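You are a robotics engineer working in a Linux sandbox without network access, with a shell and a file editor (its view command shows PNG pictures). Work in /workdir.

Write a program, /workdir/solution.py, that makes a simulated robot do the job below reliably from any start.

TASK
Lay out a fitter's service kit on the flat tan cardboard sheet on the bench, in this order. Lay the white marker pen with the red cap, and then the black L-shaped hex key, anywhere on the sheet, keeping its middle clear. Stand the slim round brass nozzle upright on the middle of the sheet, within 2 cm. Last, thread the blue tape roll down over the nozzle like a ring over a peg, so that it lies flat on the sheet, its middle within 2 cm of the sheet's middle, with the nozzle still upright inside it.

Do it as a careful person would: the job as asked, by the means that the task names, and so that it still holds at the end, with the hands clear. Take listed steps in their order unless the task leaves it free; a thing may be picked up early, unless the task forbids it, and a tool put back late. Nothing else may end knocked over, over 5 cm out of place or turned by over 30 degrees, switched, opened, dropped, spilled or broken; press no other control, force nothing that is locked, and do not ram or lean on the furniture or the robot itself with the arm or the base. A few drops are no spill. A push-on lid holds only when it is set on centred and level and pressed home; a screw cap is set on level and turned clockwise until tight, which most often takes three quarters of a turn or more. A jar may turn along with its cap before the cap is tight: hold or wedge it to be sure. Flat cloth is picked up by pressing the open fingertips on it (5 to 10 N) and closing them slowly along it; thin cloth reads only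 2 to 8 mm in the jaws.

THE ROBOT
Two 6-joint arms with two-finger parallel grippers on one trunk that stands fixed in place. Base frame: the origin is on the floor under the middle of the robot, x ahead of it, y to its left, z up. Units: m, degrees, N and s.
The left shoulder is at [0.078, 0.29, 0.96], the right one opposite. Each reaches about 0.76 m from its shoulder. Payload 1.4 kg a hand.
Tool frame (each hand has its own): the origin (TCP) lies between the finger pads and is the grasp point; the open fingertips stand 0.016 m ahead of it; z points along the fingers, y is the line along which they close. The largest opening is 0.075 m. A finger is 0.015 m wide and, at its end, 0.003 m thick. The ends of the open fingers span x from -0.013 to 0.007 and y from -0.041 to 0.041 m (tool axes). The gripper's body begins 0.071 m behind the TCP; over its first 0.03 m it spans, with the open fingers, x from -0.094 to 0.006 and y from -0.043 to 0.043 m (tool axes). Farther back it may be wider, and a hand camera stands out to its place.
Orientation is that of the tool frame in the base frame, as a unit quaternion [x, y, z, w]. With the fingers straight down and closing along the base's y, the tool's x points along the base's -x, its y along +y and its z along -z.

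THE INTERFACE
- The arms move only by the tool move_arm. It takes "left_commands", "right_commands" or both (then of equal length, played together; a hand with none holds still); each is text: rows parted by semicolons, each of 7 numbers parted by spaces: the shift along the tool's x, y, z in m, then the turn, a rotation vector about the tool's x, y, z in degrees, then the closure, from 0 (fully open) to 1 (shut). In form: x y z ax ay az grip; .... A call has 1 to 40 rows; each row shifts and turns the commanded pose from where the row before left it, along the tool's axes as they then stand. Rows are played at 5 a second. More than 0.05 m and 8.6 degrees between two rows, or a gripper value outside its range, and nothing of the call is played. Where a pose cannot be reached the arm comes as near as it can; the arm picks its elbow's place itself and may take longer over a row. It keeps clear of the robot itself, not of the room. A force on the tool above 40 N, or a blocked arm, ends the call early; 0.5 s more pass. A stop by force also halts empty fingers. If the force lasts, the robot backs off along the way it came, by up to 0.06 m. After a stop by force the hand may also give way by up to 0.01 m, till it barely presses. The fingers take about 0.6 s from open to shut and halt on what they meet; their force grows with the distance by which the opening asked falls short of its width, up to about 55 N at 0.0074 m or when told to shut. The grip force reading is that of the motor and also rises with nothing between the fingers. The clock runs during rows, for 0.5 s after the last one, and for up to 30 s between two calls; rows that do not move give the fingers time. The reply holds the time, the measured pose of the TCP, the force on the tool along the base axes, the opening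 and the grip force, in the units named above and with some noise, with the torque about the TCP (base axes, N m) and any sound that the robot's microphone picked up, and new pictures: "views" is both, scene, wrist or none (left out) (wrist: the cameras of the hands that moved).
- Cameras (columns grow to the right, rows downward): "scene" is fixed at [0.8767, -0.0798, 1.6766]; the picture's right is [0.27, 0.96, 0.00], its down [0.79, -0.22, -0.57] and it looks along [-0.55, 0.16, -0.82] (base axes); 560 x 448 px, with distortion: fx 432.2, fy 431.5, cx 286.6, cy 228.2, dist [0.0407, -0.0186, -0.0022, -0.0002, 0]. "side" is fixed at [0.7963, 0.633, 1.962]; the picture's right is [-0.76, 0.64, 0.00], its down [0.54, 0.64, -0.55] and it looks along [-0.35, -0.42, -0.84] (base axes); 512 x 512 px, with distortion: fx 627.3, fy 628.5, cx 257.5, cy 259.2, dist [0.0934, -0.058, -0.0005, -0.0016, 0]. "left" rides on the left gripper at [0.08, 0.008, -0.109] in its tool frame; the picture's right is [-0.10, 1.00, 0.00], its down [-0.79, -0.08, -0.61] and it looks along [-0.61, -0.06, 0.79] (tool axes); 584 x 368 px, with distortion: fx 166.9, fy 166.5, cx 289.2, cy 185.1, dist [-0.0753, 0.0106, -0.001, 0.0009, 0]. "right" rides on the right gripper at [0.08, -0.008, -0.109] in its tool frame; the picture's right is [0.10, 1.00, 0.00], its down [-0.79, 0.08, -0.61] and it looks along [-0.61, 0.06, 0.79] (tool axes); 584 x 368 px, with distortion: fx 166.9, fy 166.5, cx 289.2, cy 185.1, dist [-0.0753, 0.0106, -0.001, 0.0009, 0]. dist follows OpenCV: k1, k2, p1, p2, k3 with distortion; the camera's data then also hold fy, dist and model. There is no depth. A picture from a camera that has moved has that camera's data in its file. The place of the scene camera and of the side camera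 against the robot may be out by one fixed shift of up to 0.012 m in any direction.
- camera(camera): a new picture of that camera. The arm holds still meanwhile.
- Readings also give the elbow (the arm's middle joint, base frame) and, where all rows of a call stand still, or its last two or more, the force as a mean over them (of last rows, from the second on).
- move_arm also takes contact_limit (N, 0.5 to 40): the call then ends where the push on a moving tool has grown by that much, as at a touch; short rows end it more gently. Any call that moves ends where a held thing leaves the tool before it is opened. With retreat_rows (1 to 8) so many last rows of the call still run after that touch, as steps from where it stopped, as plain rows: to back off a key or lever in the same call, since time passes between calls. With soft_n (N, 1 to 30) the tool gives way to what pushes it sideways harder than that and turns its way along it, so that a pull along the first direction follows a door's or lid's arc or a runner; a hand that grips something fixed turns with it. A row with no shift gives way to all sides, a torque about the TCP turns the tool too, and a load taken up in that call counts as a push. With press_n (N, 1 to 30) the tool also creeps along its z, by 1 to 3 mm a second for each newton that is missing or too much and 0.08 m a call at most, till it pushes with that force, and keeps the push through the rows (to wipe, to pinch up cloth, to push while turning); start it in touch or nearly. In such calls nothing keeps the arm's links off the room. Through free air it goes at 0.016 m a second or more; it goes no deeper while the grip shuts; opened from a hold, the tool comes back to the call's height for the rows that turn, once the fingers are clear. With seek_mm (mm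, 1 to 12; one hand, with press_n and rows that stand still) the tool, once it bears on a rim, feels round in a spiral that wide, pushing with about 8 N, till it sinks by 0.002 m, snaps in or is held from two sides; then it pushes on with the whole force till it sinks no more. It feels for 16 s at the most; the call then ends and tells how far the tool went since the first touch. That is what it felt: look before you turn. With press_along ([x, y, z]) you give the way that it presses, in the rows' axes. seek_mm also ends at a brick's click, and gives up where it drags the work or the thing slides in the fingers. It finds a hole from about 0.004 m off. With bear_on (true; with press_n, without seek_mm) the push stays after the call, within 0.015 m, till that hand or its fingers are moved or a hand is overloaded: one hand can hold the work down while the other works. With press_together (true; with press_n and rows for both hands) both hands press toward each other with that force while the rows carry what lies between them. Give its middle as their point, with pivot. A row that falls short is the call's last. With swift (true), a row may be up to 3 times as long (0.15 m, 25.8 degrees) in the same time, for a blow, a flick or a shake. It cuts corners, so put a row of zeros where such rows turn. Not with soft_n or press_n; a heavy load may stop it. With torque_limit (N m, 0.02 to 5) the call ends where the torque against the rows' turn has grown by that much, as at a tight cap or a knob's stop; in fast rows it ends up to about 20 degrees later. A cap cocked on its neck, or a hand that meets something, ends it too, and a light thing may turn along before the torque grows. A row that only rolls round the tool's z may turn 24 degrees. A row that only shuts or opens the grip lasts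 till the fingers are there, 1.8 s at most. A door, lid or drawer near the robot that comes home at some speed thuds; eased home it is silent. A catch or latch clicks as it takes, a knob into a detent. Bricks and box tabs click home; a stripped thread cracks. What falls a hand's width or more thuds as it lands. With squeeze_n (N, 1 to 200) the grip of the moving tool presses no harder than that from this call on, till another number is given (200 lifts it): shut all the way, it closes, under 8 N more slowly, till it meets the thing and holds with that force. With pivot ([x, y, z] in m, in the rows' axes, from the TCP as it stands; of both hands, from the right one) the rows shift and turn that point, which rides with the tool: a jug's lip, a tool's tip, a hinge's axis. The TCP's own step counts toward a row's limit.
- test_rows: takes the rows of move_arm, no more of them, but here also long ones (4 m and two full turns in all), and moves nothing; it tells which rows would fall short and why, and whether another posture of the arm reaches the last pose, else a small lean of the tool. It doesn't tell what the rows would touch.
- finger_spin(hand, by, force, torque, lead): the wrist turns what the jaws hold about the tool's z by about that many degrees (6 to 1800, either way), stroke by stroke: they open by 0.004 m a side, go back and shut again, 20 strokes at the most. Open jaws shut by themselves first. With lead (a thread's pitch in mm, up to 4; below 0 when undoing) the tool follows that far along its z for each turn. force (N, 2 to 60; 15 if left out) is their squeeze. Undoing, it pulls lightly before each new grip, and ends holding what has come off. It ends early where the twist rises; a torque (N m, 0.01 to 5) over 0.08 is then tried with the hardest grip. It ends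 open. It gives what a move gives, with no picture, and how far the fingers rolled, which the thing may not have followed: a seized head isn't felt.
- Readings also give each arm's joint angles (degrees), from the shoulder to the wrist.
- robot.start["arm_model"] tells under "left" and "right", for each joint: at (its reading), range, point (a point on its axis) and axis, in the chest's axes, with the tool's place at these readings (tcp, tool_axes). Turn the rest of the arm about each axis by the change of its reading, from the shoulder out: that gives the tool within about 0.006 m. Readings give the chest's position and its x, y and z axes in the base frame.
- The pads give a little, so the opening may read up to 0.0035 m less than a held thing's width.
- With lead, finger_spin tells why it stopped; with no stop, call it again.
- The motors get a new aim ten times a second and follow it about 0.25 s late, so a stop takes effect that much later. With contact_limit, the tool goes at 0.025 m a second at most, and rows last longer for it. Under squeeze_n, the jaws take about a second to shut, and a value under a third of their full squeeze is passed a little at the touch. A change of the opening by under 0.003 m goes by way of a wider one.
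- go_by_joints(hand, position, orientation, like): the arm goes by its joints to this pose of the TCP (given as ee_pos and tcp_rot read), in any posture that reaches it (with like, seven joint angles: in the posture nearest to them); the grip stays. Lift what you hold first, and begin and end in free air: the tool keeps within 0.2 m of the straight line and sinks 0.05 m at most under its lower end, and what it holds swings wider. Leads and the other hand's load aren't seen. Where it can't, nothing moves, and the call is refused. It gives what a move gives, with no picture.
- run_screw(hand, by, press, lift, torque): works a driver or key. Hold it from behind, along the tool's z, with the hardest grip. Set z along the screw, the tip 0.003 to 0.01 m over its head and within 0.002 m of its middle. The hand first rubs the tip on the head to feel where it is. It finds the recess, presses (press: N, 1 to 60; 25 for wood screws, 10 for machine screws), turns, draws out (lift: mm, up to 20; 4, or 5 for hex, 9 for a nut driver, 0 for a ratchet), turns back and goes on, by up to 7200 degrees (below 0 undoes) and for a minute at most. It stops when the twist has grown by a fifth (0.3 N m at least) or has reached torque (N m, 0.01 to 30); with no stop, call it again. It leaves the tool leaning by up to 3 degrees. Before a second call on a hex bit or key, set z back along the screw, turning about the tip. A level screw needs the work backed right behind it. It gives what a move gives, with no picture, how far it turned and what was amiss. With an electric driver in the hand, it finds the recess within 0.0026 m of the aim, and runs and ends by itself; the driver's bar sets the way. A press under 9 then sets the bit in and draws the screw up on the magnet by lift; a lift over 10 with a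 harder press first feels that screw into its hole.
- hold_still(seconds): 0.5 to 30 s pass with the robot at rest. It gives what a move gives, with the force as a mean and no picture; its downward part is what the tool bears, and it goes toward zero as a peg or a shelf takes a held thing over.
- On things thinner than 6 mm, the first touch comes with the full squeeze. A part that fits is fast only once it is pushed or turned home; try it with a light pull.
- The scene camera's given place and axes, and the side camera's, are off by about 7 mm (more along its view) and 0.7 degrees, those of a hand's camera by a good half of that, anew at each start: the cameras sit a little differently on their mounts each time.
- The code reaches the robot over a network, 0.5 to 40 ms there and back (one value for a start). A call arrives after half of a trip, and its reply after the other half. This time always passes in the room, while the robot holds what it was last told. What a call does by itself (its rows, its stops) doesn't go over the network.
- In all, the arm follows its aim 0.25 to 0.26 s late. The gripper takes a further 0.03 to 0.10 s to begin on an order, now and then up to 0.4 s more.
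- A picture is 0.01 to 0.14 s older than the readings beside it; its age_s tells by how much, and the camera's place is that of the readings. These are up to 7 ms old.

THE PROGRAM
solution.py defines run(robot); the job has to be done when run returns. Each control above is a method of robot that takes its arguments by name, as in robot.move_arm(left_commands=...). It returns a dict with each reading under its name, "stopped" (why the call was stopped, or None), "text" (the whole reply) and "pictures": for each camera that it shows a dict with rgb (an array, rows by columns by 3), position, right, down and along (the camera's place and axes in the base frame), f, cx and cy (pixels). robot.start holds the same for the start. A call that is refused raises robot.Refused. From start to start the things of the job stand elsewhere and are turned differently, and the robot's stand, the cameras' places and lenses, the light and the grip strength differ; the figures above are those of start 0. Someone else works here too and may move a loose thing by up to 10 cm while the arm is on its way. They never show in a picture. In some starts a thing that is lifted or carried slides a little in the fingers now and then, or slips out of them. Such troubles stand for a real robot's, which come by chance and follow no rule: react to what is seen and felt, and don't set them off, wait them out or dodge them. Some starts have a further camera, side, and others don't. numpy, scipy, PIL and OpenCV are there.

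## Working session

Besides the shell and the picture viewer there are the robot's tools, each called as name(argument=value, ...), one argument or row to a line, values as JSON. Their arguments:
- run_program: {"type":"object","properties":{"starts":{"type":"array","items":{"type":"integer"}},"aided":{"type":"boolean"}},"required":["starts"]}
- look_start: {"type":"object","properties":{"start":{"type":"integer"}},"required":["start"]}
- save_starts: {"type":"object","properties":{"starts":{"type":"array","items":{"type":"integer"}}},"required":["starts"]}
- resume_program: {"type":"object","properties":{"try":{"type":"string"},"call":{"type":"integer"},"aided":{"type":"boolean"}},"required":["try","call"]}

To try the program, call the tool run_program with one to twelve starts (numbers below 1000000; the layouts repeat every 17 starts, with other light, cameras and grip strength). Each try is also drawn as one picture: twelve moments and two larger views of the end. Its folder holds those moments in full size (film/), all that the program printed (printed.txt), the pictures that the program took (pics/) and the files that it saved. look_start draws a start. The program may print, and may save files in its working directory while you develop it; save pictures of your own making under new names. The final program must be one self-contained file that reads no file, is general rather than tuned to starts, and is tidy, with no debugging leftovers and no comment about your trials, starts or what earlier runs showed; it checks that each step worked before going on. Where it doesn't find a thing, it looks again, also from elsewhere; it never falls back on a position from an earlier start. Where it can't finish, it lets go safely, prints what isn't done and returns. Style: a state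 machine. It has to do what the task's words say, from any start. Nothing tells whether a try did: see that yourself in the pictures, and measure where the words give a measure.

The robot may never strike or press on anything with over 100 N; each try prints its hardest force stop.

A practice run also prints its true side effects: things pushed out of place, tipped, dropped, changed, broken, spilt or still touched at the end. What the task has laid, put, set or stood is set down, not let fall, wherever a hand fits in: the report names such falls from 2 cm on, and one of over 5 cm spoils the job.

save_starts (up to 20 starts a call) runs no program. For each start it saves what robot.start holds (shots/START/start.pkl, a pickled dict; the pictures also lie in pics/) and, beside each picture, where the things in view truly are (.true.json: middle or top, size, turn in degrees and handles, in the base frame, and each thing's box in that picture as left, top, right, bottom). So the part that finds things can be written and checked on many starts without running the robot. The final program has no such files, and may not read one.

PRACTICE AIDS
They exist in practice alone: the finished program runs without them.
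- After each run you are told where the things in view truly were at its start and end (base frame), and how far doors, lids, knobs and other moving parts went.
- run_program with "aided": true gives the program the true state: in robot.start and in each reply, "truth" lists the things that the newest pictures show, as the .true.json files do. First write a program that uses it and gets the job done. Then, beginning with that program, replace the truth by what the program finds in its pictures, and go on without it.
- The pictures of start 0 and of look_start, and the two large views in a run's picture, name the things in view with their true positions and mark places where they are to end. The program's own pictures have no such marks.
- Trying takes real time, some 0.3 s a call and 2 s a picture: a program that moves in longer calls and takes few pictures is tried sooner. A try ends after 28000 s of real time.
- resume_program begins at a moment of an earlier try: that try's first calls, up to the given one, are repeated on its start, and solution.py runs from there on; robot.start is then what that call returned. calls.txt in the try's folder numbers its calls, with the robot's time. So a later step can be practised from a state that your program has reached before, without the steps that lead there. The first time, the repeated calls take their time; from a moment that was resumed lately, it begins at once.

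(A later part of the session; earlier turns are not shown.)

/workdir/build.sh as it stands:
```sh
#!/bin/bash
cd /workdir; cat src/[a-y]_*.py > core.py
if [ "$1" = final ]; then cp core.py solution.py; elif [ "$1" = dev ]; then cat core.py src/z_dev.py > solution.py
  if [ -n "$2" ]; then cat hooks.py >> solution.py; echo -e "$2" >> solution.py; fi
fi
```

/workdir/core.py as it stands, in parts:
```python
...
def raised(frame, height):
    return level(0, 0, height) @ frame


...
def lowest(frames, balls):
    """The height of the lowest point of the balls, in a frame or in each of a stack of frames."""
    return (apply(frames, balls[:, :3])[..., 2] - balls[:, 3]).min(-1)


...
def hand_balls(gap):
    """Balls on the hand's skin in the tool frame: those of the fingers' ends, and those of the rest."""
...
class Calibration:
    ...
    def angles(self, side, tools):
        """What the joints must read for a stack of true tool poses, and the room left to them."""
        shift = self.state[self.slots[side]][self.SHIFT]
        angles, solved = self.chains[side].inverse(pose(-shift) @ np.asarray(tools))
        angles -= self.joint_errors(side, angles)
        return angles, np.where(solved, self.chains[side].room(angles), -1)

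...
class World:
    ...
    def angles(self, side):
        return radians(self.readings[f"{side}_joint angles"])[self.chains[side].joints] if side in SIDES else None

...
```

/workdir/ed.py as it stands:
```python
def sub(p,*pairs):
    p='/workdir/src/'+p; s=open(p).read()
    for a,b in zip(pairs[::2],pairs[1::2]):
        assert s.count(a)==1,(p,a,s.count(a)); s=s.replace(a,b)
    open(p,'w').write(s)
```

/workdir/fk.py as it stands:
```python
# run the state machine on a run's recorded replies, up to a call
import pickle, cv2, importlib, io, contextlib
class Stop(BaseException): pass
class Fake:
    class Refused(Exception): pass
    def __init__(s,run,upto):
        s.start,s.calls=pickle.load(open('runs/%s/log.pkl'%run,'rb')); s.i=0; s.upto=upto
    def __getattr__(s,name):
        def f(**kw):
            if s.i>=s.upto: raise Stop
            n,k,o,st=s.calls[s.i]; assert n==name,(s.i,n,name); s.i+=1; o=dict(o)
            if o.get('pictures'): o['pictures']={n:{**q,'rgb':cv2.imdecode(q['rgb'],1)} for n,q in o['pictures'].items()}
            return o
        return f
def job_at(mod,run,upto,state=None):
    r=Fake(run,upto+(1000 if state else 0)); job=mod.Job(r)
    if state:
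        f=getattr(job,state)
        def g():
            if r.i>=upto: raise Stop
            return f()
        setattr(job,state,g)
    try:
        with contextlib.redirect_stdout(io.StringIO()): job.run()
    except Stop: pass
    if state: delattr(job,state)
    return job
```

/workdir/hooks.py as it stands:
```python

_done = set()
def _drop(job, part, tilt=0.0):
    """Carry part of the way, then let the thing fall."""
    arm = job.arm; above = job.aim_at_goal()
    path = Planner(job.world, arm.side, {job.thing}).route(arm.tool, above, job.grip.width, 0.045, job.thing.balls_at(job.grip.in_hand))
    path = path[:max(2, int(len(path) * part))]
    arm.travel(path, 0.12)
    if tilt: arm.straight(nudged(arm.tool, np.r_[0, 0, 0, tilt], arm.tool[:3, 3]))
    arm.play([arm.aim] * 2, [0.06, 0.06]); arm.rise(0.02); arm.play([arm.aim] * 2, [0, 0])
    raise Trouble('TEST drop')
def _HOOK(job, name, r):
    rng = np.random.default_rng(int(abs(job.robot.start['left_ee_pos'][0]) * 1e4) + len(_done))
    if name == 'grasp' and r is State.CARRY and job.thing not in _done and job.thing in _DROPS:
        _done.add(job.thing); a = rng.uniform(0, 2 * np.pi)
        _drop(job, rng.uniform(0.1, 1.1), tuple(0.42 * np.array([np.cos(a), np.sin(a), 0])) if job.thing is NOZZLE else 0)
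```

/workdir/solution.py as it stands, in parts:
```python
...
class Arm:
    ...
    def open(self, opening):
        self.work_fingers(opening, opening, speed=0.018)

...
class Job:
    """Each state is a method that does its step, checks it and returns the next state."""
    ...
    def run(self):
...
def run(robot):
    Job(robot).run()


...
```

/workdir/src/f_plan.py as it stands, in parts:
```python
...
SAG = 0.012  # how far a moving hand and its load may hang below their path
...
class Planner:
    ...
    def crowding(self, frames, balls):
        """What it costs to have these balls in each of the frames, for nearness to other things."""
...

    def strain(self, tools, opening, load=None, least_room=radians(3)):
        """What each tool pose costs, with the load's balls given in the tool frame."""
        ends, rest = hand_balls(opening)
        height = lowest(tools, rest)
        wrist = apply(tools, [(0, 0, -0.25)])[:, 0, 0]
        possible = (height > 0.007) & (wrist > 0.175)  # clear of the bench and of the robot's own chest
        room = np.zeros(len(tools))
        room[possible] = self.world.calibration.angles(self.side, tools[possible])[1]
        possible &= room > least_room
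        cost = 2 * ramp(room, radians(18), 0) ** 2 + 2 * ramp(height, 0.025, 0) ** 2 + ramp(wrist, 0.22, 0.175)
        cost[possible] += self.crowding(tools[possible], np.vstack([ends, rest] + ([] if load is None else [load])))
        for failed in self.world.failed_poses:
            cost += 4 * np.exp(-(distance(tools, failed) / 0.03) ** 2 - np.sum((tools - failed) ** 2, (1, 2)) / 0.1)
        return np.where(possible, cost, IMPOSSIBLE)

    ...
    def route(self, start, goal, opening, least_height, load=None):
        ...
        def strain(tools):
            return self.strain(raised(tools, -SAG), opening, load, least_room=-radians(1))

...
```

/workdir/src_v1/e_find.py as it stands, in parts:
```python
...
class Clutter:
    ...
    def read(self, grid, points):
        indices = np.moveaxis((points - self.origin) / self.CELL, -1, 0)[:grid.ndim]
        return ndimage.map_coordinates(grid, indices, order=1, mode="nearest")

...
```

```bash
cd /workdir && cut -c1-230 runs/016_start41/log.txt | grep -n -v -E "descend|set_down" | sed -n 17,70p
```

```text
22:#112 137s cpu0.2 grasp hex r tool(423 -190 61 h35 t10 r0) off[-0.  2. 45.] gap 4.7 held(428 -192 46 y-145 t0) TRUE(431 -194 47 y-145 t2) INH[-1. -3. -1.] -> CARRY
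23:#115 140s cpu0.6 carry hex r tool(467 -105 61 h-30 t10 r-0) off[-1. -0. 40.] gap 4.7 held(467 -110 46 y150 t0) TRUE(469 -111 47 y150 t1) INH[-3.  1. -1.] -> SET_DOWN
25:#130 156s cpu0.5 release hex r at(469 -111 6 y149 t0) sheet(468 -0 3 y-0 t0) TRUE(471 -111 5 y149 t0) -> CHOOSE
26:#130 156s cpu0.2 plan bra r target(582 -314 25 h-30 t30 r0) open 0.050 -> APPROACH
27:#134 161s cpu0.6 approach bra r at(587 -318 25 y-30 t0) TRUE(592 -317 25 y0 t0) -> DESCEND
29:#146 176s cpu0.4 grasp bra r tool(570 -278 150 h-30 t28 r-0) off[ 105. -279.  123.] gap 21.3 held(573 -279 151 y-30 t2) TRUE(589 -313 63 y0 t2) INH[ 15. -21.  92.] -> TROUBLE a pose is out of reach
30:#146 176s cpu0.0 recover bra r at(586 -312 64 y-30 t1) TRUE(589 -313 63 y0 t2) -> CARRY
31:#149 179s cpu0.6 carry bra r tool(464 -219 63 h-20 t30 r0) off[-3.  0. 39.] gap 21.2 held(467 -220 64 y-20 t0) TRUE(470 -220 61 y9 t2) INH[-1.  1.  4.] -> SET_DOWN
33:#159 190s cpu0.5 release bra r at(473 -219 25 y-14 t0) sheet(468 -1 3 y-0 t0) TRUE(476 -219 25 y10 t0) -> CHOOSE
34:#159 190s cpu0.2 plan bra r target(473 -224 25 h96 t20 r0) open 0.050 -> APPROACH
35:#162 196s cpu0.5 approach bra r at(473 -218 25 y96 t0) TRUE(476 -219 25 y10 t0) -> DESCEND
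37:#169 205s cpu0.3 grasp bra r tool(474 -222 69 h96 t20 r0) off[ 1.  1. 44.] gap 21.1 held(474 -218 69 y96 t0) TRUE(477 -218 68 y10 t0) INH[ 1. -3.  0.] -> CARRY
38:#172 208s cpu0.5 carry bra r tool(469 -6 71 h100 t20 r0) off[ 1. -1. 42.] gap 21.1 held(468 -1 70 y100 t0) TRUE(470 -3 70 y13 t0) INH[ 2. -2. -0.] -> SET_DOWN
40:#186 224s cpu0.4 release bra r at(467 1 28 y100 t0) sheet(468 -0 3 y-0 t0) TRUE(469 -1 28 y14 t0) -> CHOOSE
41:#186 224s cpu1.2 plan tap r target(424 207 21 h36 t40 r0) open 0.034 -> APPROACH
42:#189 229s cpu0.4 approach tap r at(402 252 12 y-144 t0) TRUE(403 250 12 y173 t0) -> DESCEND
44:#196 238s cpu0.0 grasp tap r tool(426 208 64 h36 t40 r0) off[ 1. -0. 43.] gap 0.0 held(405 251 55 y-144 t0) TRUE(403 250 12 y173 t0) INH[29.  0. 32.] -> TROUBLE the tape roll is not in the hand
45:#200 241s cpu0.4 recover tap r at(399 245 12 y2 t0) TRUE(397 243 12 y177 t0) -> CHOOSE
46:#200 241s cpu1.1 plan tap l target(446 245 22 h-98 t35 r0) open 0.034 -> APPROACH
47:#205 254s cpu0.5 approach tap l at(394 239 12 y-98 t0) TRUE(397 243 12 y177 t0) -> DESCEND
49:#215 268s cpu0.3 grasp tap l tool(503 53 124 h-91 t34 r-0) off[-13.  47. 104.] gap 0.1 held(456 48 119 y-91 t1) TRUE(398 247 55 y173 t1) INH[200. -63. -56.] -> TROUBLE TEST drop
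50:#219 271s cpu0.5 recover tap l  TRUE(444 77 15 y-174 t0) -> CHOOSE
51:#223 276s cpu1.0 search tap l sheet(467 -1 3 y-0 t0)bra(466 -2 28 y3 t0) mar(456 138 12 y171 t0) hex(467 -111 6 y149 t0) tap(441 76 15 y12 t0) -> CHOOSE
52:#223 276s cpu1.7 plan tap l target(488 85 24 h-88 t40 r0) open 0.034 -> APPROACH
53:#226 283s cpu0.4 approach tap l at(441 73 15 y-88 t0) TRUE(444 77 15 y-174 t0) -> DESCEND
55:#232 291s cpu0.2 grasp tap l tool(486 81 63 h-88 t40 r-1) off[-1. -1. 39.] gap 19.1 held(439 73 56 y-88 t1) TRUE(442 79 55 y-177 t1) INH[ 5.  3. -3.] -> CARRY
56:#235 295s cpu0.5 carry tap l tool(475 50 101 h-20 t39 r0) off[-2.  2. 77.] gap 19.1 held(465 3 92 y-20 t1) TRUE(464 8 92 y-109 t1) INH[ 2.  4. -1.] -> TROUBLE the marker pen is no longer in its place
57:#235 295s cpu0.0 recover tap l at(465 3 92 y-20 t1) TRUE(464 8 92 y-109 t1) -> CARRY
58:#238 299s cpu0.6 carry tap l tool(476 348 58 h-20 t39 r-0) off[-3.  2. 37.] gap 18.5 held(467 302 50 y-20 t1) TRUE(466 304 49 y-108 t4) INH[ 1.  2. -0.] -> SET_DOWN
60:#254 316s cpu0.4 release tap l at(465 301 12 y-22 t0) sheet(467 -1 3 y-0 t0) TRUE(467 303 12 y-108 t0) -> CHOOSE
61:#254 316s cpu0.5 plan mar l target(468 185 16 h-18 t10 r0) open 0.044 -> APPROACH
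62:#258 320s cpu0.5 approach mar l at(473 184 9 y162 t0) TRUE(473 186 10 y162 t108) -> DESCEND
64:#271 334s cpu0.2 grasp mar l tool(471 187 62 h-18 t10 r-0) off[ 1.  0. 46.] gap 15.9 held(475 185 54 y162 t0) TRUE(474 186 54 y162 t107) INH[ 1.  0. -0.] -> CARRY
65:#274 336s cpu0.6 carry mar l tool(465 110 63 h-15 t10 r-0) off[ 1.  0. 42.] gap 15.9 held(469 109 54 y165 t0) TRUE(469 111 55 y165 t106) INH[ 0.  2. -1.] -> SET_DOWN
67:#287 350s cpu0.5 release mar l at(467 106 12 y165 t0) sheet(467 -1 3 y-0 t0) TRUE(467 109 13 y165 t108) -> CHOOSE
68:#287 350s cpu0.3 plan hex r target(467 -108 19 h-31 t10 r0) open 0.030 -> APPROACH
69:#292 358s cpu0.6 approach hex r at(468 -112 6 y149 t0) TRUE(471 -111 5 y149 t0) -> DESCEND
71:#304 372s cpu0.3 grasp hex r tool(470 -104 63 h-31 t10 r-0) off[ 2.  1. 44.] gap 4.6 held(469 -110 48 y149 t0) TRUE(472 -109 50 y149 t7) INH[-2.  2. -2.] -> CARRY
72:#307 373s cpu0.7 carry hex r tool(474 -94 62 h-28 t10 r0) off[ 1.  1. 40.] gap 4.6 held(474 -100 46 y152 t0) TRUE(477 -98 48 y152 t7) INH[-2.  3. -2.] -> SET_DOWN
74:#322 389s cpu0.5 release hex r at(470 -102 6 y152 t0) sheet(468 9 3 y2 t0) TRUE(472 -100 5 y152 t0) -> CHOOSE
75:#322 389s cpu0.3 plan bra r target(471 2 28 h98 t20 r0) open 0.050 -> APPROACH
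76:#326 397s cpu0.6 approach bra r at(470 10 28 y98 t0) TRUE(472 8 28 y15 t0) -> DESCEND
78:#332 405s cpu0.3 grasp bra r tool(469 6 64 h98 t20 r1) off[-3.  1. 36.] gap 21.2 held(468 10 68 y98 t1) TRUE(470 7 66 y15 t1) INH[ 3. -1.  1.] -> CARRY
79:#335 406s cpu0.5 carry bra r tool(470 5 65 h103 t20 r0) off[ 1.  0. 41.] gap 21.2 held(469 9 69 y103 t0) TRUE(470 8 68 y20 t0) INH[ 2. -1.  0.] -> SET_DOWN
81:#345 418s cpu0.5 release bra r at(466 9 28 y103 t0) sheet(468 9 3 y2 t0) TRUE(468 7 28 y19 t0) -> CHOOSE
82:#345 418s cpu1.0 plan tap l target(509 319 22 h-74 t20 r0) open 0.034 -> APPROACH
83:#350 429s cpu0.4 approach tap l at(466 300 12 y-74 t0) TRUE(467 303 12 y-108 t0) -> DESCEND
85:#356 437s cpu0.2 grasp tap l tool(510 317 63 h-74 t20 r-0) off[ 1. -1. 40.] gap 18.6 held(466 300 54 y-74 t0) TRUE(468 302 54 y-107 t0) INH[ 2.  2. -0.] -> CARRY
86:#359 440s cpu0.6 carry tap l tool(509 32 101 h-67 t20 r-0) off[-2.  1. 77.] gap 18.6 held(467 10 93 y-67 t0) TRUE(466 14 91 y-100 t0) INH[5. 0. 0.] -> SET_DOWN
88:#373 456s cpu0.6 release tap l at(469 9 16 y-84 t0) sheet(468 9 3 y2 t0) TRUE(470 13 15 y-102 t0) -> CHOOSE
89:#378 461s cpu0.9 inspect  l sheet(467 9 3 y2 t0)bra(466 7 28 y7 t0) mar(468 116 12 y165 t0) hex(469 -101 6 y152 t0) tap(466 13 16 y-79 t0) -> DONE
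```

```bash
cd /workdir && export OMP_NUM_THREADS=1 OPENBLAS_NUM_THREADS=1 && cat > /tmp/e.py <<'EOF'
from ed import sub
sub('f_plan.py',
'''    def strain(self, tools, opening, load=None, least_room=radians(3)):
        """What each tool pose costs, with the load's balls given in the tool frame."""
        ends, rest = hand_balls(opening)
        height = lowest(tools, rest)
''','''    def strain(self, tools, opening, load=None, in_passing=False):
        """What each tool pose costs, with the load's balls given in the tool frame."""
        ends, rest = hand_balls(opening)
        sagged = raised(tools, -SAG if in_passing else 0)
        height = lowest(sagged, rest)
''',
'''        possible &= room > least_room
''','''        possible &= room > radians(-1.5 if in_passing else 3)
''',
'''self.crowding(tools[possible], np.vstack''','''self.crowding(sagged[possible], np.vstack''',
'''self.strain(raised(tools, -SAG), opening, load, least_room=-radians(1))''','''self.strain(tools, opening, load, in_passing=True)''')
EOF
cat > /tmp/t.py <<'EOF'
import sys; sys.path.insert(0,'/workdir')
import fk, core_016 as C, numpy as np
job=fk.job_at(C,'016_start67',128,'grasp')
w=job.world; arm=job.arm
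print(np.degrees(arm.angles))
for h in (0,0.02,0.04,0.06,0.08,0.1,0.12):
    a,r=w.calibration.angles('right',[C.raised(job.target,h)]); print(h,np.degrees(a).round(1),np.degrees(r))
EOF
python /tmp/t.py 2>&1 | tail -12
```

```text
  File "/workdir/core_016.py", line 1585, in carry
    views = self.look(arm.side)
  File "/workdir/core_016.py", line 1348, in look
    return self.look_with(*self.world.fixed_cameras, *sides)
           ~~~~~~~~~~~~~~^^^^^^^^^^^^^^^^^^^^^^^^^^^^^^^^^^^
  File "/workdir/core_016.py", line 1353, in look_with
    pictures.update(self.robot.camera(camera=camera)["pictures"])
                    ~~~~~~~~~~~~~~~~~^^^^^^^^^^^^^^^
  File "/workdir/fk.py", line 11, in f
    n,k,o,st=s.calls[s.i]; assert n==name,(s.i,n,name); s.i+=1; o=dict(o)
                                  ^^^^^^^
AssertionError: (81, 'move_arm', 'camera')
```

```bash
cd /workdir && export OMP_NUM_THREADS=1 OPENBLAS_NUM_THREADS=1 && cp solution.py sol_016.py && cat > /tmp/t.py <<'EOF'
import sys; sys.path.insert(0,'/workdir')
import fk, sol_016 as C, numpy as np, pickle
jobs=[]; old=C.Job.__init__
def init(s,r): jobs.append(s); old(s,r)
C.Job.__init__=init
try: C.run(fk.Fake('016_start67',131),save=False)
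except fk.Stop: pass
job=jobs[0]; w=job.world; arm=job.arm
print(np.degrees(arm.angles), np.degrees(arm.chain.low), np.degrees(arm.chain.high))
T=arm.tool
for h in (-0.03,-0.012,0,0.012,0.02,0.04,0.06,0.08,0.1,0.12):
    a,r=w.calibration.angles('right',[C.raised(T,h)]); print(h,np.degrees(a).round(1),np.degrees(r))
EOF
python /tmp/t.py 2>&1 | tail -14
```

```text
GRASP: TEST drop
GRASP: a pose is out of reach
CARRY: a pose is out of reach
[ -7.9  58.4  58.9  34.  103.2  21.7] [-148.  -88.   22.  -88.    2. -118.] [173. 118. 175.  88. 178. 118.]
-0.03 [[ -7.9  60.9  61.1  29.3 103.2  21.7]] [39.11468302]
-0.012 [[ -7.9  59.3  59.9  32.  103.2  21.7]] [37.92475147]
0 [[ -7.9  58.4  58.9  34.  103.2  21.7]] [36.90529703]
0.012 [[ -7.9  57.5  57.7  36.  103.2  21.7]] [35.69412185]
0.02 [[ -7.9  57.1  56.8  37.4 103.2  21.7]] [34.77413148]
0.04 [[ -7.9  56.1  54.   41.2 103.2  21.7]] [32.04478243]
0.06 [[ -7.9  55.5  50.6  45.2 103.2  21.7]] [28.5738683]
0.08 [[ -7.9  55.4  46.2  49.7 103.2  21.7]] [24.21635939]
0.1 [[ -7.9  56.   40.6  54.7 103.2  21.7]] [18.56589882]
0.12 [[ -7.9  57.7  32.6  60.9 103.2  21.7]] [10.63676031]
```

```bash
cd /workdir && export OMP_NUM_THREADS=1 OPENBLAS_NUM_THREADS=1 && PYTHONPATH=/workdir python /tmp/e.py && ./build.sh && timeout 550 python t_plan.py m,k,n,t 10 016_start67 016_start41 016_start72 016_start83 2>&1 | cut -c1-260
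```

```text
016_start67 m {'r': 3, 'l': 3} []
016_start67 k {'r': 9} []
016_start67 n {'r': 8} []
016_start67 t {'l': 1, 'r': 3} []
016_start41 m {'l': 7} []
016_start41 k {'r': 9} []
016_start41 n {'r': 7, 'l': 1} []
016_start41 t {'l': 3} []
016_start72 m {'l': 4, 'r': 2} []
016_start72 k {'r': 7} []
016_start72 n {'r': 8} []
016_start72 t {'r': 5} []
016_start83 m {'r': 3, 'l': 2} []
016_start83 k {'r': 9} []
016_start83 n {'r': 6} []
016_start83 t {'r': 2} []
```

```bash
cd /workdir && cat src/b_shapes.py src/c_vision.py
```

```text
# ------------------------------------------------------------------ shapes

def circle(centre, axis, radius, count=16):
    across = np.linalg.svd(np.array([axis], float))[2][1:]
    angles = np.linspace(0, 2 * np.pi, count, endpoint=False)
    return np.array(centre) + radius * np.c_[np.cos(angles), np.sin(angles)] @ across


def rod(start, end, radius, end_radius=None, count=16):
    """Corner points of a cylinder or cone."""
    axis = np.subtract(end, start)
    return np.vstack([circle(start, axis, radius, count), circle(end, axis, end_radius or radius, count)])


def beads(start, end, radius, count):
    """A row of balls, as rows of x, y, z and radius."""
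    return np.c_[np.linspace(start, end, count), np.full(count, radius)]


def gaps(balls, others):
    return norm(balls[:, None, :3] - others[:, :3], axis=-1) - balls[:, 3:] - others[:, 3]


def lowest(frames, balls):
    """The height of the lowest point of the balls, in a frame or in each of a stack of frames."""
    return (apply(frames, balls[:, :3])[..., 2] - balls[:, 3]).min(-1)


FINGER_FRONT = 0.005
FINGER_SECTIONS = np.array([  # z, back edge (x) and thickness, in the tool frame
    [0.0155, -0.005, 0.0015], [-0.002, -0.0165, 0.0055], [-0.0105, -0.0225, 0.008],
    [-0.0325, -0.04, 0.0175], [-0.052, -0.075, 0.025], [-0.064, -0.09, 0.025]])


def finger_parts(gap):
    """Convex pieces of both fingers in the tool frame."""
    return [np.array([(x, sign * (gap / 2 + y), z) for z, back, thickness in FINGER_SECTIONS[i:i + 2]
                      for x in (back, FINGER_FRONT) for y in (0, thickness)])
            for sign in (1, -1) for i in range(len(FINGER_SECTIONS) - 1)]


HAND_BODY = [np.array(list(product((-0.094, 0.006), (-0.047, 0.047), (-0.064, -0.1)))),
             rod((-0.044, 0, -0.1), (-0.044, 0, -0.26), 0.04, 0.085),
             rod((-0.02, 0, -0.12), (0.11, 0, -0.12), 0.025)]


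def hand_balls(gap):
    """Balls on the hand's skin in the tool frame: those of the fingers' ends, and those of the rest."""
    heights = np.array([0.0155, 0.007, -0.002, -0.011, -0.021, -0.032, -0.043, -0.054, -0.064])
    backs, thicknesses = (np.interp(-heights, -FINGER_SECTIONS[:, 0], FINGER_SECTIONS[:, i]) for i in (1, 2))
    balls = [beads((back, sign * (gap / 2 + thickness), z), (FINGER_FRONT, sign * (gap / 2 + thickness), z),
                   0, 2 + int(-back / 0.018))
             for z, back, thickness in zip(heights, backs, thicknesses) for sign in (1, -1)]
    balls += [beads((x, -0.04, -0.08), (x, 0.04, -0.08), 0.01, 4) for x in (-0.086, -0.002)]
    balls += [[(0.083, 0, -0.114, 0.021), (-0.044, 0, -0.13, 0.035), (-0.044, 0, -0.19, 0.06)]]
    balls = np.vstack(balls)
    ends = balls[:, 2] > -0.025
    return balls[ends], balls[~ends]


def tool_pose(position, heading, tilt, roll=0.0):
    """Fingers down, then tilted to point toward the heading, then rolled about the heading."""
    return level(*position, heading) @ pose(turn=(roll, 0, 0)) @ pose(turn=(0, np.pi - tilt, 0))


def heading_of(tool):
    return np.arctan2(-tool[..., 0, 1], tool[..., 1, 1])


@dataclass(eq=False)
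class Thing:
    """A thing of the kit, in its own frame, whose origin is about its centre of mass."""
    name: str
    colour: str         # the map of View in which it shows
    parts: list         # convex pieces of that colour
    holes: list         # convex pieces that hide the colour
    probes: np.ndarray  # points that always show the colour
    anchor: tuple       # the middle of its largest patch of colour
    balls: np.ndarray   # its whole body
    rests: list         # the ways it can lie on a level surface
    likeness: float     # the least likeness of silhouette that counts as a sighting
    perches: list       # the ways it can lie on another thing, should it fall there

    @property
    def radius(self):
        return (norm(self.balls[:, :3], axis=1) + self.balls[:, 3]).max()

    def balls_at(self, frame):
        return np.c_[apply(frame, self.balls[:, :3]), self.balls[:, 3]]

    def rest_of(self, frame):
        return max(self.rests, key=lambda rest: rest[2, :3] @ frame[2, :3])

    def is_perched(self, frame):
        return frame[2, 3] > self.rest_of(frame)[2, 3] + 2 * SHEET_TOP

    def is_round(self, rest):
        """Does it look the same at any heading, resting this way?"""
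        return self in (NOZZLE, TAPE) and rest is self.rests[0]

    def coincides(self, first, second):
        """Does it take up about the same room in two poses, even if end for end?"""
        return norm(self.balls_at(first)[:, None] - self.balls_at(second), axis=-1).min(1).max() < 0.015


def leaning(height, half_length, leans):
    """The poses of a thing that is propped up at these angles, with one end on the ground."""
    return [pose((0, 0, height * np.cos(lean) + half_length * abs(np.sin(lean))), (0, lean, 0)) for lean in leans]


MARKER = Thing(
    "marker pen", "red",
    parts=[rod((0.024, 0, 0), (0.0675, 0, 0), 0.009, 0.008), rod((-0.0675, 0, 0), (-0.058, 0, 0), 0.008)],
    holes=[rod((-0.058, 0, 0), (0.024, 0, 0), 0.008)],
    probes=np.array([(x, 0, 0.005) for x in (-0.065, -0.062, 0.03, 0.04, 0.051, 0.062)]),
    anchor=(0.045, 0, 0),
    balls=beads((-0.059, 0, 0), (0.059, 0, 0), 0.009, 13),
    rests=[level(0, 0, 0.009)],
    likeness=0.8,
    perches=[level(0, 0, 0.034), *leaning(0.009, 0.067, (-0.34, -0.23, 0.23, 0.34))])

KEY_TIP, KEY_BEND, KEY_TOE = np.array([(-0.059, -0.005, 0), (0.0335, -0.005, 0), (0.0335, 0.0285, 0)])
KEY_BALLS = np.vstack([beads(KEY_TIP, KEY_BEND, 0.0025, 14), beads(KEY_BEND, KEY_TOE, 0.0025, 6)])
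KEY = Thing(
    "hex key", "dark",
    parts=[rod(KEY_TIP, KEY_BEND - (0.004, 0, 0), 0.0027), rod(KEY_BEND + (0, 0.004, 0), KEY_TOE, 0.0027),
           rod(KEY_BEND - (0.005, 0, 0), KEY_BEND + (0, 0.005, 0), 0.0027)],
    holes=[],
    probes=KEY_BALLS[:, :3],
    anchor=(0, 0, 0),
    balls=KEY_BALLS,
    rests=[level(0, 0, 0.0025), pose((0, 0, 0.0025), (np.pi, 0, 0))],
    likeness=0.86,
    perches=[])

NOZZLE_PROFILE = [(-0.025, 0.0075), (-0.0125, 0.0075), (-0.012, 0.0107), (-0.004, 0.0107), (0.0, 0.0059),
                  (0.016, 0.0059), (0.018, 0.0072), (0.025, 0.0057)]
NOZZLE = Thing(
    "brass nozzle", "brass",
    parts=[rod((0, 0, z0), (0, 0, z1), r0, r1) for (z0, r0), (z1, r1) in zip(NOZZLE_PROFILE, NOZZLE_PROFILE[1:])],
    holes=[],
    probes=np.linspace((0, 0, -0.022), (0, 0, 0.022), 7),
    anchor=(0, 0, -0.002),
    balls=np.vstack([beads((0, 0, -0.018), (0, 0, 0.018), 0.007, 6), [(0, 0, -0.007, 0.011)]]),
    rests=[level(0, 0, 0.025), pose((0, 0, 0.0105), (0, radians(97), 0))],
    likeness=0.78,
    perches=[])

TAPE_WALL = 0.047
TAPE = Thing(
    "tape roll", "blue",
    parts=[rod((0, 0, -0.0125), (0, 0, 0.0125), 0.056, count=48)],
    holes=[circle((0, 0, 0.0125), (0, 0, 1), 0.041, 48)],
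    probes=circle((0, 0, 0.0125), (0, 0, 1), 0.049),
    anchor=(0, 0, 0.005),
    balls=np.vstack([np.c_[circle((0, 0, z), (0, 0, 1), TAPE_WALL, 30), np.full(30, 0.009)]
                     for z in (-0.0035, 0.0035)]),
    rests=[level(0, 0, 0.0125)],
    likeness=0.8,
    perches=leaning(0.0125, 0.056, (0.2, 0.38, 0.56)))

KIT = (MARKER, KEY, NOZZLE, TAPE)


# ---------------------------------------------------------------- pictures

def disc(radius):
    return cv2.getStructuringElement(cv2.MORPH_ELLIPSE, (2 * radius + 1, 2 * radius + 1))


class View:
    """One picture, with its camera's pose and maps of the colours that matter."""

    def __init__(self, name, picture):
        self.name = name
        self.rgb = np.asarray(picture["rgb"], np.float32)
        self.size = np.array(self.rgb.shape[1::-1])
        self.focal = np.array([picture["f"], picture.get("fy", picture["f"])], float)
        self.centre = np.array([picture["cx"], picture["cy"]], float)
        self.distortion = np.array(picture.get("dist", np.zeros(5)), float)
        axes = np.array([picture["right"], picture["down"], picture["along"]]).T
        self.given = pose(picture["position"], turn_of(axes))
        self.frame = raised(self.given, -BENCH_HEIGHT)
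        self.hand = np.zeros(self.rgb.shape[:2], bool)

    def project(self, points):
        local = (np.asarray(points) - self.frame[:3, 3]) @ self.frame[:3, :3]
        depth = np.maximum(local[..., 2], 0.25 * norm(local, axis=-1) + 1e-9)
        x, y = local[..., 0] / depth + 9 * (local[..., 2] < 0), local[..., 1] / depth
        k1, k2, p1, p2, k3 = self.distortion
        r2 = x * x + y * y
        widest = 2 * np.sum((self.size / 2 / self.focal) ** 2)
        radial = np.polyval([k3, k2, k1, 1], np.minimum(r2, widest))
        bent = np.stack([x * radial + 2 * p1 * x * y + p2 * (r2 + 2 * x * x),
                         y * radial + 2 * p2 * x * y + p1 * (r2 + 2 * y * y)], -1)
        return bent * self.focal + self.centre

    def rays(self, pixels):
        """Unit lines of sight, in the camera's axes."""
        bent = ((np.asarray(pixels, float) - self.centre) / self.focal).reshape(-1, 1, 2)
        flat = cv2.undistortPointsIter(bent, np.eye(3), self.distortion, None, None, (cv2.TERM_CRITERIA_COUNT, 30, 0))
        return unit(np.c_[flat[:, 0], np.ones(len(flat))])

    def on_plane(self, pixels, height):
        rays = self.rays(pixels) @ self.frame[:3, :3].T
        return self.frame[:3, 3] + rays * (height - self.frame[2, 3]) / np.minimum(rays[:, 2:], -1e-3)

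    def sample(self, image, points):
        """The image's values where the points show; zero outside the picture."""
        pixels = np.rint(self.project(points)).astype(int)
        within = np.clip(pixels, 0, self.size - 1)
        values = image[within[..., 1], within[..., 0]]
        values[(pixels != within).any(-1)] = 0
        return values

    def pixel_size(self, point):
        return norm(point - self.frame[:3, 3]) / self.focal[0]

    def faces(self, points, least=0.3):
        """Are all the points in front of the camera, within the angle that has this cosine?"""
        return np.all(unit(points - self.frame[:3, 3]) @ self.frame[:3, 2] > least)

    def draw(self, parts, frame, corner, size, scale=1.0, holes=()):
        """The silhouette of convex parts in the window that begins at pixel corner."""
        fine = 3
        canvas = np.zeros((size[1] * fine, size[0] * fine), np.uint8)
        pieces = [(apply(frame, piece), value) for group, value in ((parts, 255), (holes, 0)) for piece in group]
        if holes:
            pieces.sort(key=lambda pair: -norm(pair[0].mean(0) - self.frame[:3, 3]))
        for piece, value in pieces:
            pixels = (self.project(piece) - corner + 0.5) * scale * fine - 0.5
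            outline = cv2.convexHull(np.rint(pixels * 16).astype(np.int32))
            cv2.fillConvexPoly(canvas, outline, value, cv2.LINE_AA, 4)
        return cv2.resize(canvas, tuple(size), interpolation=cv2.INTER_AREA).astype(np.float32) / 255

    def covered_by(self, balls):
        """The pixels in which these balls show."""
        canvas = np.zeros(self.hand.shape, np.uint8)
        if self.faces(balls[:, :3]):
            skin = unit(np.array(list(product((-1, 0, 1), repeat=3))))
            for pixels in self.project(balls[:, None, :3] + (balls[:, None, 3:] + 0.002) * skin):
                cv2.fillConvexPoly(canvas, cv2.convexHull(np.rint(pixels).astype(np.int32)), 1)
        return canvas > 0

    @cached_property
    def balanced(self):
        """The picture in units of the bench's colour."""
        x, y = np.meshgrid(np.linspace(0.3, 0.6, 30), np.linspace(-0.55, 0.55, 110))
        colours = self.sample(self.rgb, np.c_[x.ravel(), y.ravel(), np.zeros(x.size)])
        grey = (colours.min(1) > np.maximum(70, 0.6 * colours.max(1))) & (colours[:, 2] > 0.93 * colours[:, 0])
        bench = np.median(colours[grey] if grey.sum() > 20 else self.rgb.reshape(-1, 3), axis=0)
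        return (self.rgb + 4) / (bench + 4)

    def contrast(self, first, second):
        a, b = self.balanced[..., first], self.balanced[..., second]
        return (a - b) / np.maximum(a + b, 0.5)

    @cached_property
    def light(self):
        return self.balanced.max(2)

    @cached_property
    def red(self):
        return ramp(self.contrast(0, 1) - np.maximum(self.contrast(1, 2), 0), 0.1, 0.35)

    @cached_property
    def blue(self):
        return ramp(self.contrast(2, 0), 0.1, 0.3)

    @cached_property
    def brass(self):
        """Yellow beyond what cardboard of the same redness has, with the glints on it."""
        excess = self.contrast(1, 2) - 1.6 * abs(self.contrast(0, 1))
        yellow = ramp(cv2.morphologyEx(np.maximum(excess, 0), cv2.MORPH_TOPHAT, np.ones((45, 45))), 0.03, 0.11)
        white = self.rgb.min(2)
        glint = ramp(white - cv2.medianBlur(white.astype(np.uint8), 41), 12, 30) * (white > 200)
        beside = cv2.dilate(cv2.erode(yellow, np.ones((3, 3))), disc(6))
        return cv2.morphologyEx(np.maximum(yellow, glint * beside), cv2.MORPH_CLOSE, disc(2))

    @cached_property
    def dark(self):
        """Thin dark things on a light ground."""
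        ground = cv2.morphologyEx(cv2.GaussianBlur(self.light, (0, 0), 1), cv2.MORPH_CLOSE, np.ones((25, 25)))
        return ramp(self.light / ground, 0.8, 0.4) * (ground > 0.42) * ramp(self.contrast(2, 0), 0.35, 0.25) * (1 - self.red)

    @cached_property
    def tan(self):
        warm = self.contrast(0, 2)
        mask = (warm > 0.08) & (warm < 0.42) & (self.light > 0.8) & (self.red < 0.1)
        return cv2.morphologyEx(mask.astype(np.uint8), cv2.MORPH_OPEN, np.ones((3, 3)))

    @cached_property
    def bare(self):
        """Wide, smooth stretches of the bench's colour."""
        smooth = cv2.morphologyEx(cv2.GaussianBlur(self.light, (0, 0), 0.8), cv2.MORPH_GRADIENT, disc(2)) < 0.09
        tinge = cv2.blur(np.maximum(abs(self.contrast(0, 1)), abs(self.contrast(1, 2))), (3, 3))
        mask = smooth & (tinge < 0.035) & (self.light > 0.6)
        return cv2.morphologyEx(mask.astype(np.uint8), cv2.MORPH_OPEN, disc(4))


def fit_silhouette(view, evidence, valid, parts, holes, frame_of, doubt):
    """Adjust the parameters of frame_of till the parts' silhouette covers the evidence.

    doubt holds each parameter's spread about zero. Returns the frame, the
    likeness (0 to 1) and the share of the silhouette that is in plain view.
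    """
    doubt = np.asarray(doubt, float)
    values = np.zeros(len(doubt))
    corners = np.vstack(parts)
    pixels = view.project(apply(frame_of(values), corners))
    margin = 4 + 0.012 / view.pixel_size(frame_of(values)[:3, 3])
    low = np.clip(pixels.min(0) - margin, 0, view.size).astype(int)
    high = np.clip(pixels.max(0) + margin, 0, view.size).astype(int)
    inside = np.mean(((pixels >= 0) & (pixels < view.size)).all(1))
    if inside < 0.3:
        return frame_of(values), 0.0, 0.0
    coarse = 1 + int(np.sqrt(np.prod(high - low)) // 130)
    size = (high - low) // coarse
    window = np.s_[low[1]:low[1] + size[1] * coarse, low[0]:low[0] + size[0] * coarse]
    seen, weight = (cv2.resize(image[window].astype(np.float32), tuple(size), interpolation=cv2.INTER_AREA)
                    for image in (evidence, valid))
    moves = [norm(view.project(apply(frame_of(step * 0.01), corners)) - pixels, axis=1).mean() / 0.01
             for step in np.diag(doubt)]
    steps = np.minimum(0.7 * coarse / (np.array(moves) + 1e-9), 1)

    def drawn(at):
        return view.draw(parts, frame_of(at * doubt), low, size, 1 / coarse, holes)

    def soft(image, blur):
        return cv2.GaussianBlur(image * weight, (0, 0), blur).ravel()

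    for blur in (3, 3, 2, 2, 1.5, 1, 1, 1):
        error = soft(seen - drawn(values), blur)
        slopes = np.array([soft(drawn(values + step) - drawn(values - step), blur) / (2 * step.sum())
                           for step in np.diag(steps)])
        change = np.linalg.solve(slopes @ slopes.T + np.eye(len(doubt)), slopes @ error - values)
        values += change / max(1, abs(change / steps).max() / (3 * blur))
    model = drawn(values)
    reach = 2 * int(margin / coarse * 0.7) + 1
    near = cv2.dilate((model > 0.1).astype(np.uint8), np.ones((reach, reach)))
    ideal, real = soft(model, 1), soft(seen * near, 1)
    likeness = unit(ideal) @ unit(real) * ramp(ideal @ real / (ideal @ ideal + 1e-9), 0, 0.5)
    return frame_of(values * doubt), likeness, inside * (model * weight).sum() / (model.sum() + 1e-9)


def measure_mount(view, tool, gap):
    """The hand camera's pose in the tool frame, from where the open fingers show; with the fit's likeness."""
    parts = finger_parts(gap)
    ends = [part for part in parts if part[:, 2].min() > -0.02]
    around = cv2.dilate((view.draw(ends, tool, (0, 0), view.size) > 0).astype(np.uint8), np.ones((29, 29)))
    fingers, likeness, _ = fit_silhouette(
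        view, ramp(view.light, 0.75, 0.45), around, [part for part in parts if part[:, 2].min() > -0.055], [],
        lambda change: nudged(tool, change, tool[:3, 3]), [0.01] * 3 + [0.004] * 3)
    return inv(fingers) @ view.frame, likeness


def edge_rays(view, mask):
    """Lines of sight to those points of the mask's outline where cardboard borders on the bench."""
    outlines = cv2.findContours(mask.astype(np.uint8), cv2.RETR_EXTERNAL, cv2.CHAIN_APPROX_NONE)[0]
    if not outlines:
        return np.zeros((0, 3))
    pixels = np.vstack(outlines)[::2, 0]
    slope_y, slope_x = np.gradient(cv2.GaussianBlur(mask.astype(np.float32), (0, 0), 2))
    outward = -unit(np.stack([slope_x, slope_y], -1)[pixels[:, 1], pixels[:, 0]])
    offsets = np.arange(-4, 4.1, 0.5)
    across = (pixels[:, None] + outward[:, None] * offsets[:, None]).T[::-1]
    warmth = ndimage.map_coordinates(view.balanced[..., 0] - view.balanced[..., 2], across, order=1)
    light = ndimage.map_coordinates(view.light, across, order=1)
    inner, outer = warmth[:2].mean(0), warmth[-2:].mean(0)
    clean = (inner - outer > 0.15) & (abs(outer) < 0.15) & (light.min(0) > 0.65)
    if not clean.any():
        return np.zeros((0, 3))
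    crossing = offsets[0] - 0.25 + 0.5 * ramp(warmth[:, clean], outer[clean], inner[clean]).sum(0)
    return view.rays(pixels[clean] + outward[clean] * crossing[:, None])
```

```bash
cd /workdir && cat src/e_find.py
```

```text
# ---------------------------------------------------------- finding things

@dataclass
class Sighting:
    frame: np.ndarray
    likeness: float
    visible: float
    view: View

    @property
    def weight(self):
        """How much it counts: more if it fits well, is in plain view and is seen from close by."""
        return (self.likeness - 0.6) * self.visible * np.sqrt(0.002 / self.view.pixel_size(self.frame[:3, 3]))


class Finder:
    """Looks for one thing in one picture."""

    def __init__(self, world, thing, view):
        self.world, self.thing, self.view = world, thing, view
        self.valid = ~view.hand
        depth = distance(view.frame, world.places[thing]) + 0.01 if thing in world.places else np.inf
        for other, frame in world.places.items():
            if other is not thing:
                balls = other.balls_at(frame)
                self.valid &= ~view.covered_by(balls[norm(balls[:, :3] - view.frame[:3, 3], axis=1) < depth])
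        self.evidence = getattr(view, thing.colour) * self.valid
        self.spread = cv2.GaussianBlur(cv2.dilate(self.evidence, disc(1)), (0, 0), 1.5)

    def fit(self, frame_of, doubt):
        thing, view = self.thing, self.view
        frame, likeness, visible = fit_silhouette(view, self.evidence, self.valid, thing.parts, thing.holes, frame_of, doubt)
        probes = apply(frame, thing.probes)
        in_view = view.sample(self.valid, probes)
        lacking = np.mean(in_view & (view.sample(self.spread, probes) < 0.04))
        return Sighting(frame, likeness * ramp(lacking, 0.8, 0.2), min(visible, in_view.mean()), view)

    def fit_resting(self, start):
        """Fit the place and heading of the thing, which rests about in this pose."""
        return self.fit(lambda change: nudged(start, np.r_[change[:2], 0, 0, 0, change[2]], start[:3, 3]), (0.02, 0.02, 0.4))

    def fit_hanging(self, start):
        """Fit the height of the thing, which is held about in this pose. Only the ring shows how it leans."""
        lean = 0.1 if self.thing is TAPE else 0.002
        return self.fit(lambda change: nudged(start, np.r_[change, 0], start[:3, 3]), (0.0007, 0.0007, 0.01, lean, lean))

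    def sightings(self, starts):
        return [self.fit_resting(start) for start in starts if self.can_see(start[:3, 3])]

    def can_see(self, point):
        """Is the point on the open bench, near enough, and neither seen edgewise nor from the corner of the eye?"""
        view = self.view
        return (np.all((point[:2] > WORK_AREA[0]) & (point[:2] < WORK_AREA[1])) and view.faces(point, 0.45)
                and view.pixel_size(point) < 0.004 and unit(view.frame[:3, 3] - point)[2] > 0.3
                and self.world.clutter.clearance(point[None])[0] > -0.03)

    def stands_alone(self, frame):
        """Is its colour mostly absent round it? This tells the kit from the stock in the trays."""
        thing, view = self.thing, self.view
        ring = np.vstack([circle(frame[:3, 3], (0, 0, 1), thing.radius + gap, 48) for gap in (0.01, 0.017, 0.024, 0.031)])
        outline = cv2.convexHull(view.project(apply(frame, np.vstack(thing.parts))).astype(np.float32))
        beyond = np.array([cv2.pointPolygonTest(outline, pixel, True) < -2 for pixel in view.project(ring)])
        if self.world.clutter.clearance(frame[None, :3, 3]) > 0:
            beyond &= self.world.clutter.clearance(ring) > 0.01
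        return np.mean(view.sample(self.evidence, ring) * beyond) < 0.1

    def is_borne(self, frame):
        """Does it lie on the ground, or else touch another thing?"""
        return not self.thing.is_perched(frame) or any(
            abs(gaps(self.thing.balls_at(frame), other.balls_at(place)).min()) < 0.008
            for other, place in self.world.places.items() if other is not self.thing)

    def guesses(self):
        """The likeliest rough poses of the thing, from the patches of its colour."""
        thing, view = self.thing, self.view
        _, _, stats, middles = cv2.connectedComponentsWithStats((self.spread > 0.22).astype(np.uint8))
        patches = list(zip(middles, view.on_plane(middles, thing.rests[0][2, 3]), stats[:, cv2.CC_STAT_AREA]))[1:]
        patches = [(middle, self.world.ground(spot)) for middle, spot, area in patches
                   if 1.5e-4 < area * view.pixel_size(spot) ** 2 < 0.1 and self.can_see(spot)]
        found = []
        for rest in (*thing.rests, *thing.perches):
            yaws, shifts = range(0, 360, 5), (-0.006, 0, 0.006)
            if thing.is_round(rest):
                yaws, shifts = [0], np.linspace(-0.7, 0.7, 15) * thing.radius
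            turned = np.array([level(0, 0, 0, radians(yaw)) @ rest for yaw in yaws])
            shifted = np.array([level(x, y) for x, y in product(shifts, repeat=2)])
            anchors = apply(turned, [thing.anchor])[:, 0]
            for middle, base in patches:
                frames = turned.copy()
                frames[:, :3, 3] += view.on_plane([middle], base + anchors[:, 2:]) - anchors
                frames = (shifted[:, None] @ frames).reshape(-1, 4, 4)
                cover = view.sample(self.spread, apply(frames, thing.probes)).mean(1)
                frame = frames[cover.argmax()]
                if cover.max() > 0.35 and self.is_borne(frame) and self.stands_alone(frame):
                    found.append((cover.max(), frame))
                    if thing is NOZZLE and not thing.is_round(rest):
                        found.append((cover.max(), nudged(frame, np.r_[0, 0, 0, 0, 0, np.pi], frame[:3, 3])))
        return [frame for _, frame in sorted(found, key=lambda pair: -pair[0])[:6]]


class Clutter:
    """The room behind the sheet that no picture has shown to be empty."""

    CELL, LAYERS = 0.01, 13

    def __init__(self):
        self.origin = np.r_[WORK_AREA[0], 0]
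        shape = *np.rint(np.ptp(WORK_AREA, axis=0) / self.CELL).astype(int), self.LAYERS
        self.cells = self.origin + self.CELL * np.moveaxis(np.indices(shape), 0, -1)
        self.solid = np.zeros(shape, bool)
        self.distances = np.ones(shape)

    def carve(self, views, sheet):
        """Whatever lies between a camera and the bare bench or the sheet is empty."""
        self.solid = self.cells[..., 0] > sheet[0, 3] + 0.04
        for view in views:
            known = view.bare | view.tan * (view.draw([Calibration.CORNERS], sheet, (0, 0), view.size) > 0.5)
            _, labels, stats, _ = cv2.connectedComponentsWithStats(known)
            known = known * (stats[labels, cv2.CC_STAT_AREA] > 1500)
            known = cv2.dilate(cv2.morphologyEx(known, cv2.MORPH_CLOSE, disc(4)), disc(2)) * ~view.hand
            steep = unit(view.frame[:3, 3] - self.cells)[..., 2] > 0.55
            self.solid &= ~(steep & (view.sample(known, self.cells) > 0))
        self.measure()

    def leave_out(self, balls):
        """The things of the kit are no clutter."""
        distances, nearest = cKDTree(balls[:, :3]).query(self.cells)
        self.solid &= distances > balls[nearest, 3] + 0.012
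        self.measure()

    def measure(self):
        """Drop what is too thin or stands on nothing, and find the distances to the rest."""
        self.solid = ndimage.binary_opening(self.solid, np.ones((5, 5, 1)))
        self.solid &= ndimage.binary_dilation(self.solid[..., :1], np.ones((3, 3, 1)))
        if self.solid.any():
            depth = np.pad(ndimage.distance_transform_edt(self.solid), ((0, 0), (0, 0), (0, 12)))
            self.distances = self.CELL * np.where(depth, 0.5 - depth, ndimage.distance_transform_edt(depth == 0) - 0.5)

    def clearance(self, points):
        """How far the points are from the clutter; below zero within it."""
        indices = np.moveaxis((points - self.origin) / self.CELL, -1, 0)
        return ndimage.map_coordinates(self.distances, indices, order=1, mode="nearest")


class World:
    """All that is known of the bench, kept up to date from the robot's replies."""

    def __init__(self, start):
        self.chains = {side: Chain(start, side) for side in SIDES}
        self.fixed_cameras = [name for name in start["pictures"] if name not in SIDES]
        self.calibration = Calibration(self.chains, self.fixed_cameras)
        self.clutter = Clutter()
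        self.readings = dict(start)
        self.places = {}
        self.bench = None
        self.failed_poses = []
        self.mount_likeness = dict.fromkeys(SIDES, 0.0)

    @property
    def sheet(self):
        return self.calibration.sheet

    def angles(self, side):
        return radians(self.readings[f"{side}_joint angles"])[self.chains[side].joints] if side in SIDES else None

    def tool(self, side):
        return self.calibration.tool(side, self.angles(side))

    def gap(self, side):
        return self.readings[f"{side}_finger_gap"]

    def ground(self, point):
        """The height of what lies under the point: the sheet or the bench."""
        return SHEET_TOP * np.all(abs(apply(inv(self.sheet), [point])[0, :2]) < SHEET_HALF)

    def off_bench(self, points):
        """How far the points lie outside the stretch of bench on which things have been seen to lie."""
        return (points[:, :2] @ self.bench.equations[:, :2].T + self.bench.equations[:, 2]).max(1)

    def see(self, pictures):
        """Calibrated views of pictures that were taken with the arms where they are now."""
        riding = {thing: inv(self.sheet) @ frame for thing, frame in self.places.items() if self.ground(frame[:3, 3])}
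        views = [View(name, pictures[name]) for name in sorted(pictures, key=lambda name: name in SIDES)]
        for view in views:
            if view.name in SIDES:
                self.check_mount(view)
            self.calibration.observe(view, self.angles(view.name))
        for view in views:
            view.frame = self.calibration.camera(view, self.angles(view.name))[0]
            self.mask_hands(view)
        self.places.update({thing: self.sheet @ frame for thing, frame in riding.items()})
        return views

    def check_mount(self, view):
        side = view.name
        tool = raised(self.chains[side].forward(self.angles(side))[0], -BENCH_HEIGHT)
        self.calibration.mounts.setdefault(side, inv(tool) @ view.frame)
        if self.mount_likeness[side] < 0.993 and self.gap(side) > 0.07:
            mount, likeness = measure_mount(view, tool, self.gap(side))
            if likeness > max(0.9, self.mount_likeness[side] + 0.003):
                self.calibration.mounts[side], self.mount_likeness[side] = mount, likeness

    def mask_hands(self, view):
        for side in SIDES:
            tool = self.tool(side)
            parts = [part for part in finger_parts(self.gap(side)) + HAND_BODY if view.faces(apply(tool, part))]
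            view.hand |= cv2.dilate(view.draw(parts, tool, (0, 0), view.size), disc(1)) > 0.1

    def map_out(self, views):
        """From the first look round: the clutter, the things and the stretch of bench that bears them."""
        self.clutter.carve(views, self.sheet)
        self.locate(views)
        for thing, frame in self.places.items():
            self.clutter.leave_out(thing.balls_at(frame))
        borne = [*apply(self.sheet, 0.6 * Calibration.CORNERS), *(frame[:3, 3] for frame in self.places.values())]
        self.bench = ConvexHull(np.array(borne)[:, :2])

    def locate(self, views, but=None):
        """Update the things' places, the largest first. Returns those that were seen."""
        seen = []
        for thing in (TAPE, MARKER, NOZZLE, KEY):
            sighting = None if thing is but else self.sight(thing, views)
            if sighting is not None:
                self.places[thing] = sighting.frame
                seen.append(thing)
        return seen

    def sight(self, thing, views):
        """The sighting on which the pictures agree best, or None."""
        finders = [Finder(self, thing, view) for view in views]
        expected = [self.places[thing]] if thing in self.places else []
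        fits = [fit for finder in finders for fit in finder.sightings(expected) if fit.visible > 0.55]
        plain = [fit.likeness for fit in fits if fit.visible > 0.9]
        # It is sought elsewhere only if its old place is in plain view. A fallen nozzle can look like a standing one.
        if not expected or (plain and (max(plain) < 0.93 or thing is NOZZLE)):
            fits += [fit for finder in finders for fit in finder.sightings(finder.guesses()) if fit.visible > 0.75]
        fits = [fit for fit in fits if fit.likeness > thing.likeness]

        def agreeing(fit):
            return [other for other in fits if thing.coincides(other.frame, fit.frame)]

        def support(fit):
            """A new place needs more votes than the old one."""
            group = agreeing(fit)
            votes = sum(max((other.weight for other in group if other.view is view), default=0) for view in views)
            if expected and thing.coincides(fit.frame, *expected):
                return votes + 0.08
            outlying = ramp(self.off_bench(fit.frame[None, :3, 3])[0], 0.03, 0.12) if self.bench else 0
            return votes - 0.1 * outlying

        best = max(fits, key=support, default=None)
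        if best is None or support(best) < 0.2:
            return None
        return max(agreeing(best), key=lambda fit: fit.weight)

    def in_grip(self, thing, view):
        """The held thing's pose: as it was thought to be, unless the hand's camera shows that it has slid."""
        finder, frame = Finder(self, thing, view), self.places[thing]
        unmoved = finder.fit(lambda shift: pose(shift) @ frame, [0.0007] * 3)
        best = max((finder.fit_hanging(raised(frame, -drop)) for drop in (0, 0.01, 0.02, 0.03)),
                   key=lambda fit: fit.likeness)
        sunk = (thing.balls_at(frame) - thing.balls_at(best.frame))[:, 2].max()
        pads = np.c_[apply(self.tool(view.name), [(0, 0, 0.01)]), 0.005]
        possible = gaps(thing.balls_at(best.frame), pads).min() < 0
        return best.frame if possible and sunk > 0.013 and best.likeness > max(0.85, unmoved.likeness + 0.05) else frame
```

```bash
cd /workdir && ./build.sh final && (python -m pyflakes solution.py 2>&1 | head); python - <<'EOF'
import ast,re,collections
src=open('/workdir/solution.py').read(); t=ast.parse(src)
names=set()
for n in ast.walk(t):
    if isinstance(n,(ast.FunctionDef,ast.ClassDef)): names.add(n.name)
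    if isinstance(n,ast.Name) and isinstance(n.ctx,ast.Store): names.add(n.id)
    if isinstance(n,ast.Attribute) and isinstance(n.ctx,ast.Store): names.add(n.attr)
    if isinstance(n,ast.alias): names.add(n.asname or n.name)
    if isinstance(n,ast.arg): names.add(n.arg)
loads=collections.Counter()
for n in ast.walk(t):
    if isinstance(n,ast.Name) and isinstance(n.ctx,ast.Load): loads[n.id]+=1
    if isinstance(n,ast.Attribute) and isinstance(n.ctx,ast.Load): loads[n.attr]+=1
print([n for n in names if not loads[n]])
print(max(map(len,src.splitlines())), [i+1 for i,l in enumerate(src.splitlines()) if len(l)>125])
print(re.findall(r'open\(|truth|pickle|import .*',src))
EOF
```

```text
python3.13: No module named pyflakes
['recover', 'release', 'inspect', 'choose', 'dark', 'carry', 'approach', 'search', 'brass', 'set_down', '_', 'survey', 'give_up', '__init__', 'plan', 'blue', 'descend', 'grasp']
125 []
['import suppress', 'import dataclass', 'import Enum, auto', 'import cached_property', 'import product', 'import cv2', 'import numpy as np', 'import radians', 'import inv, norm', 'import ndimage', 'import block_diag', 'import least_squares', 'import ConvexHull, cKDTree', 'import Rotation', 'open(', 'open(']
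```

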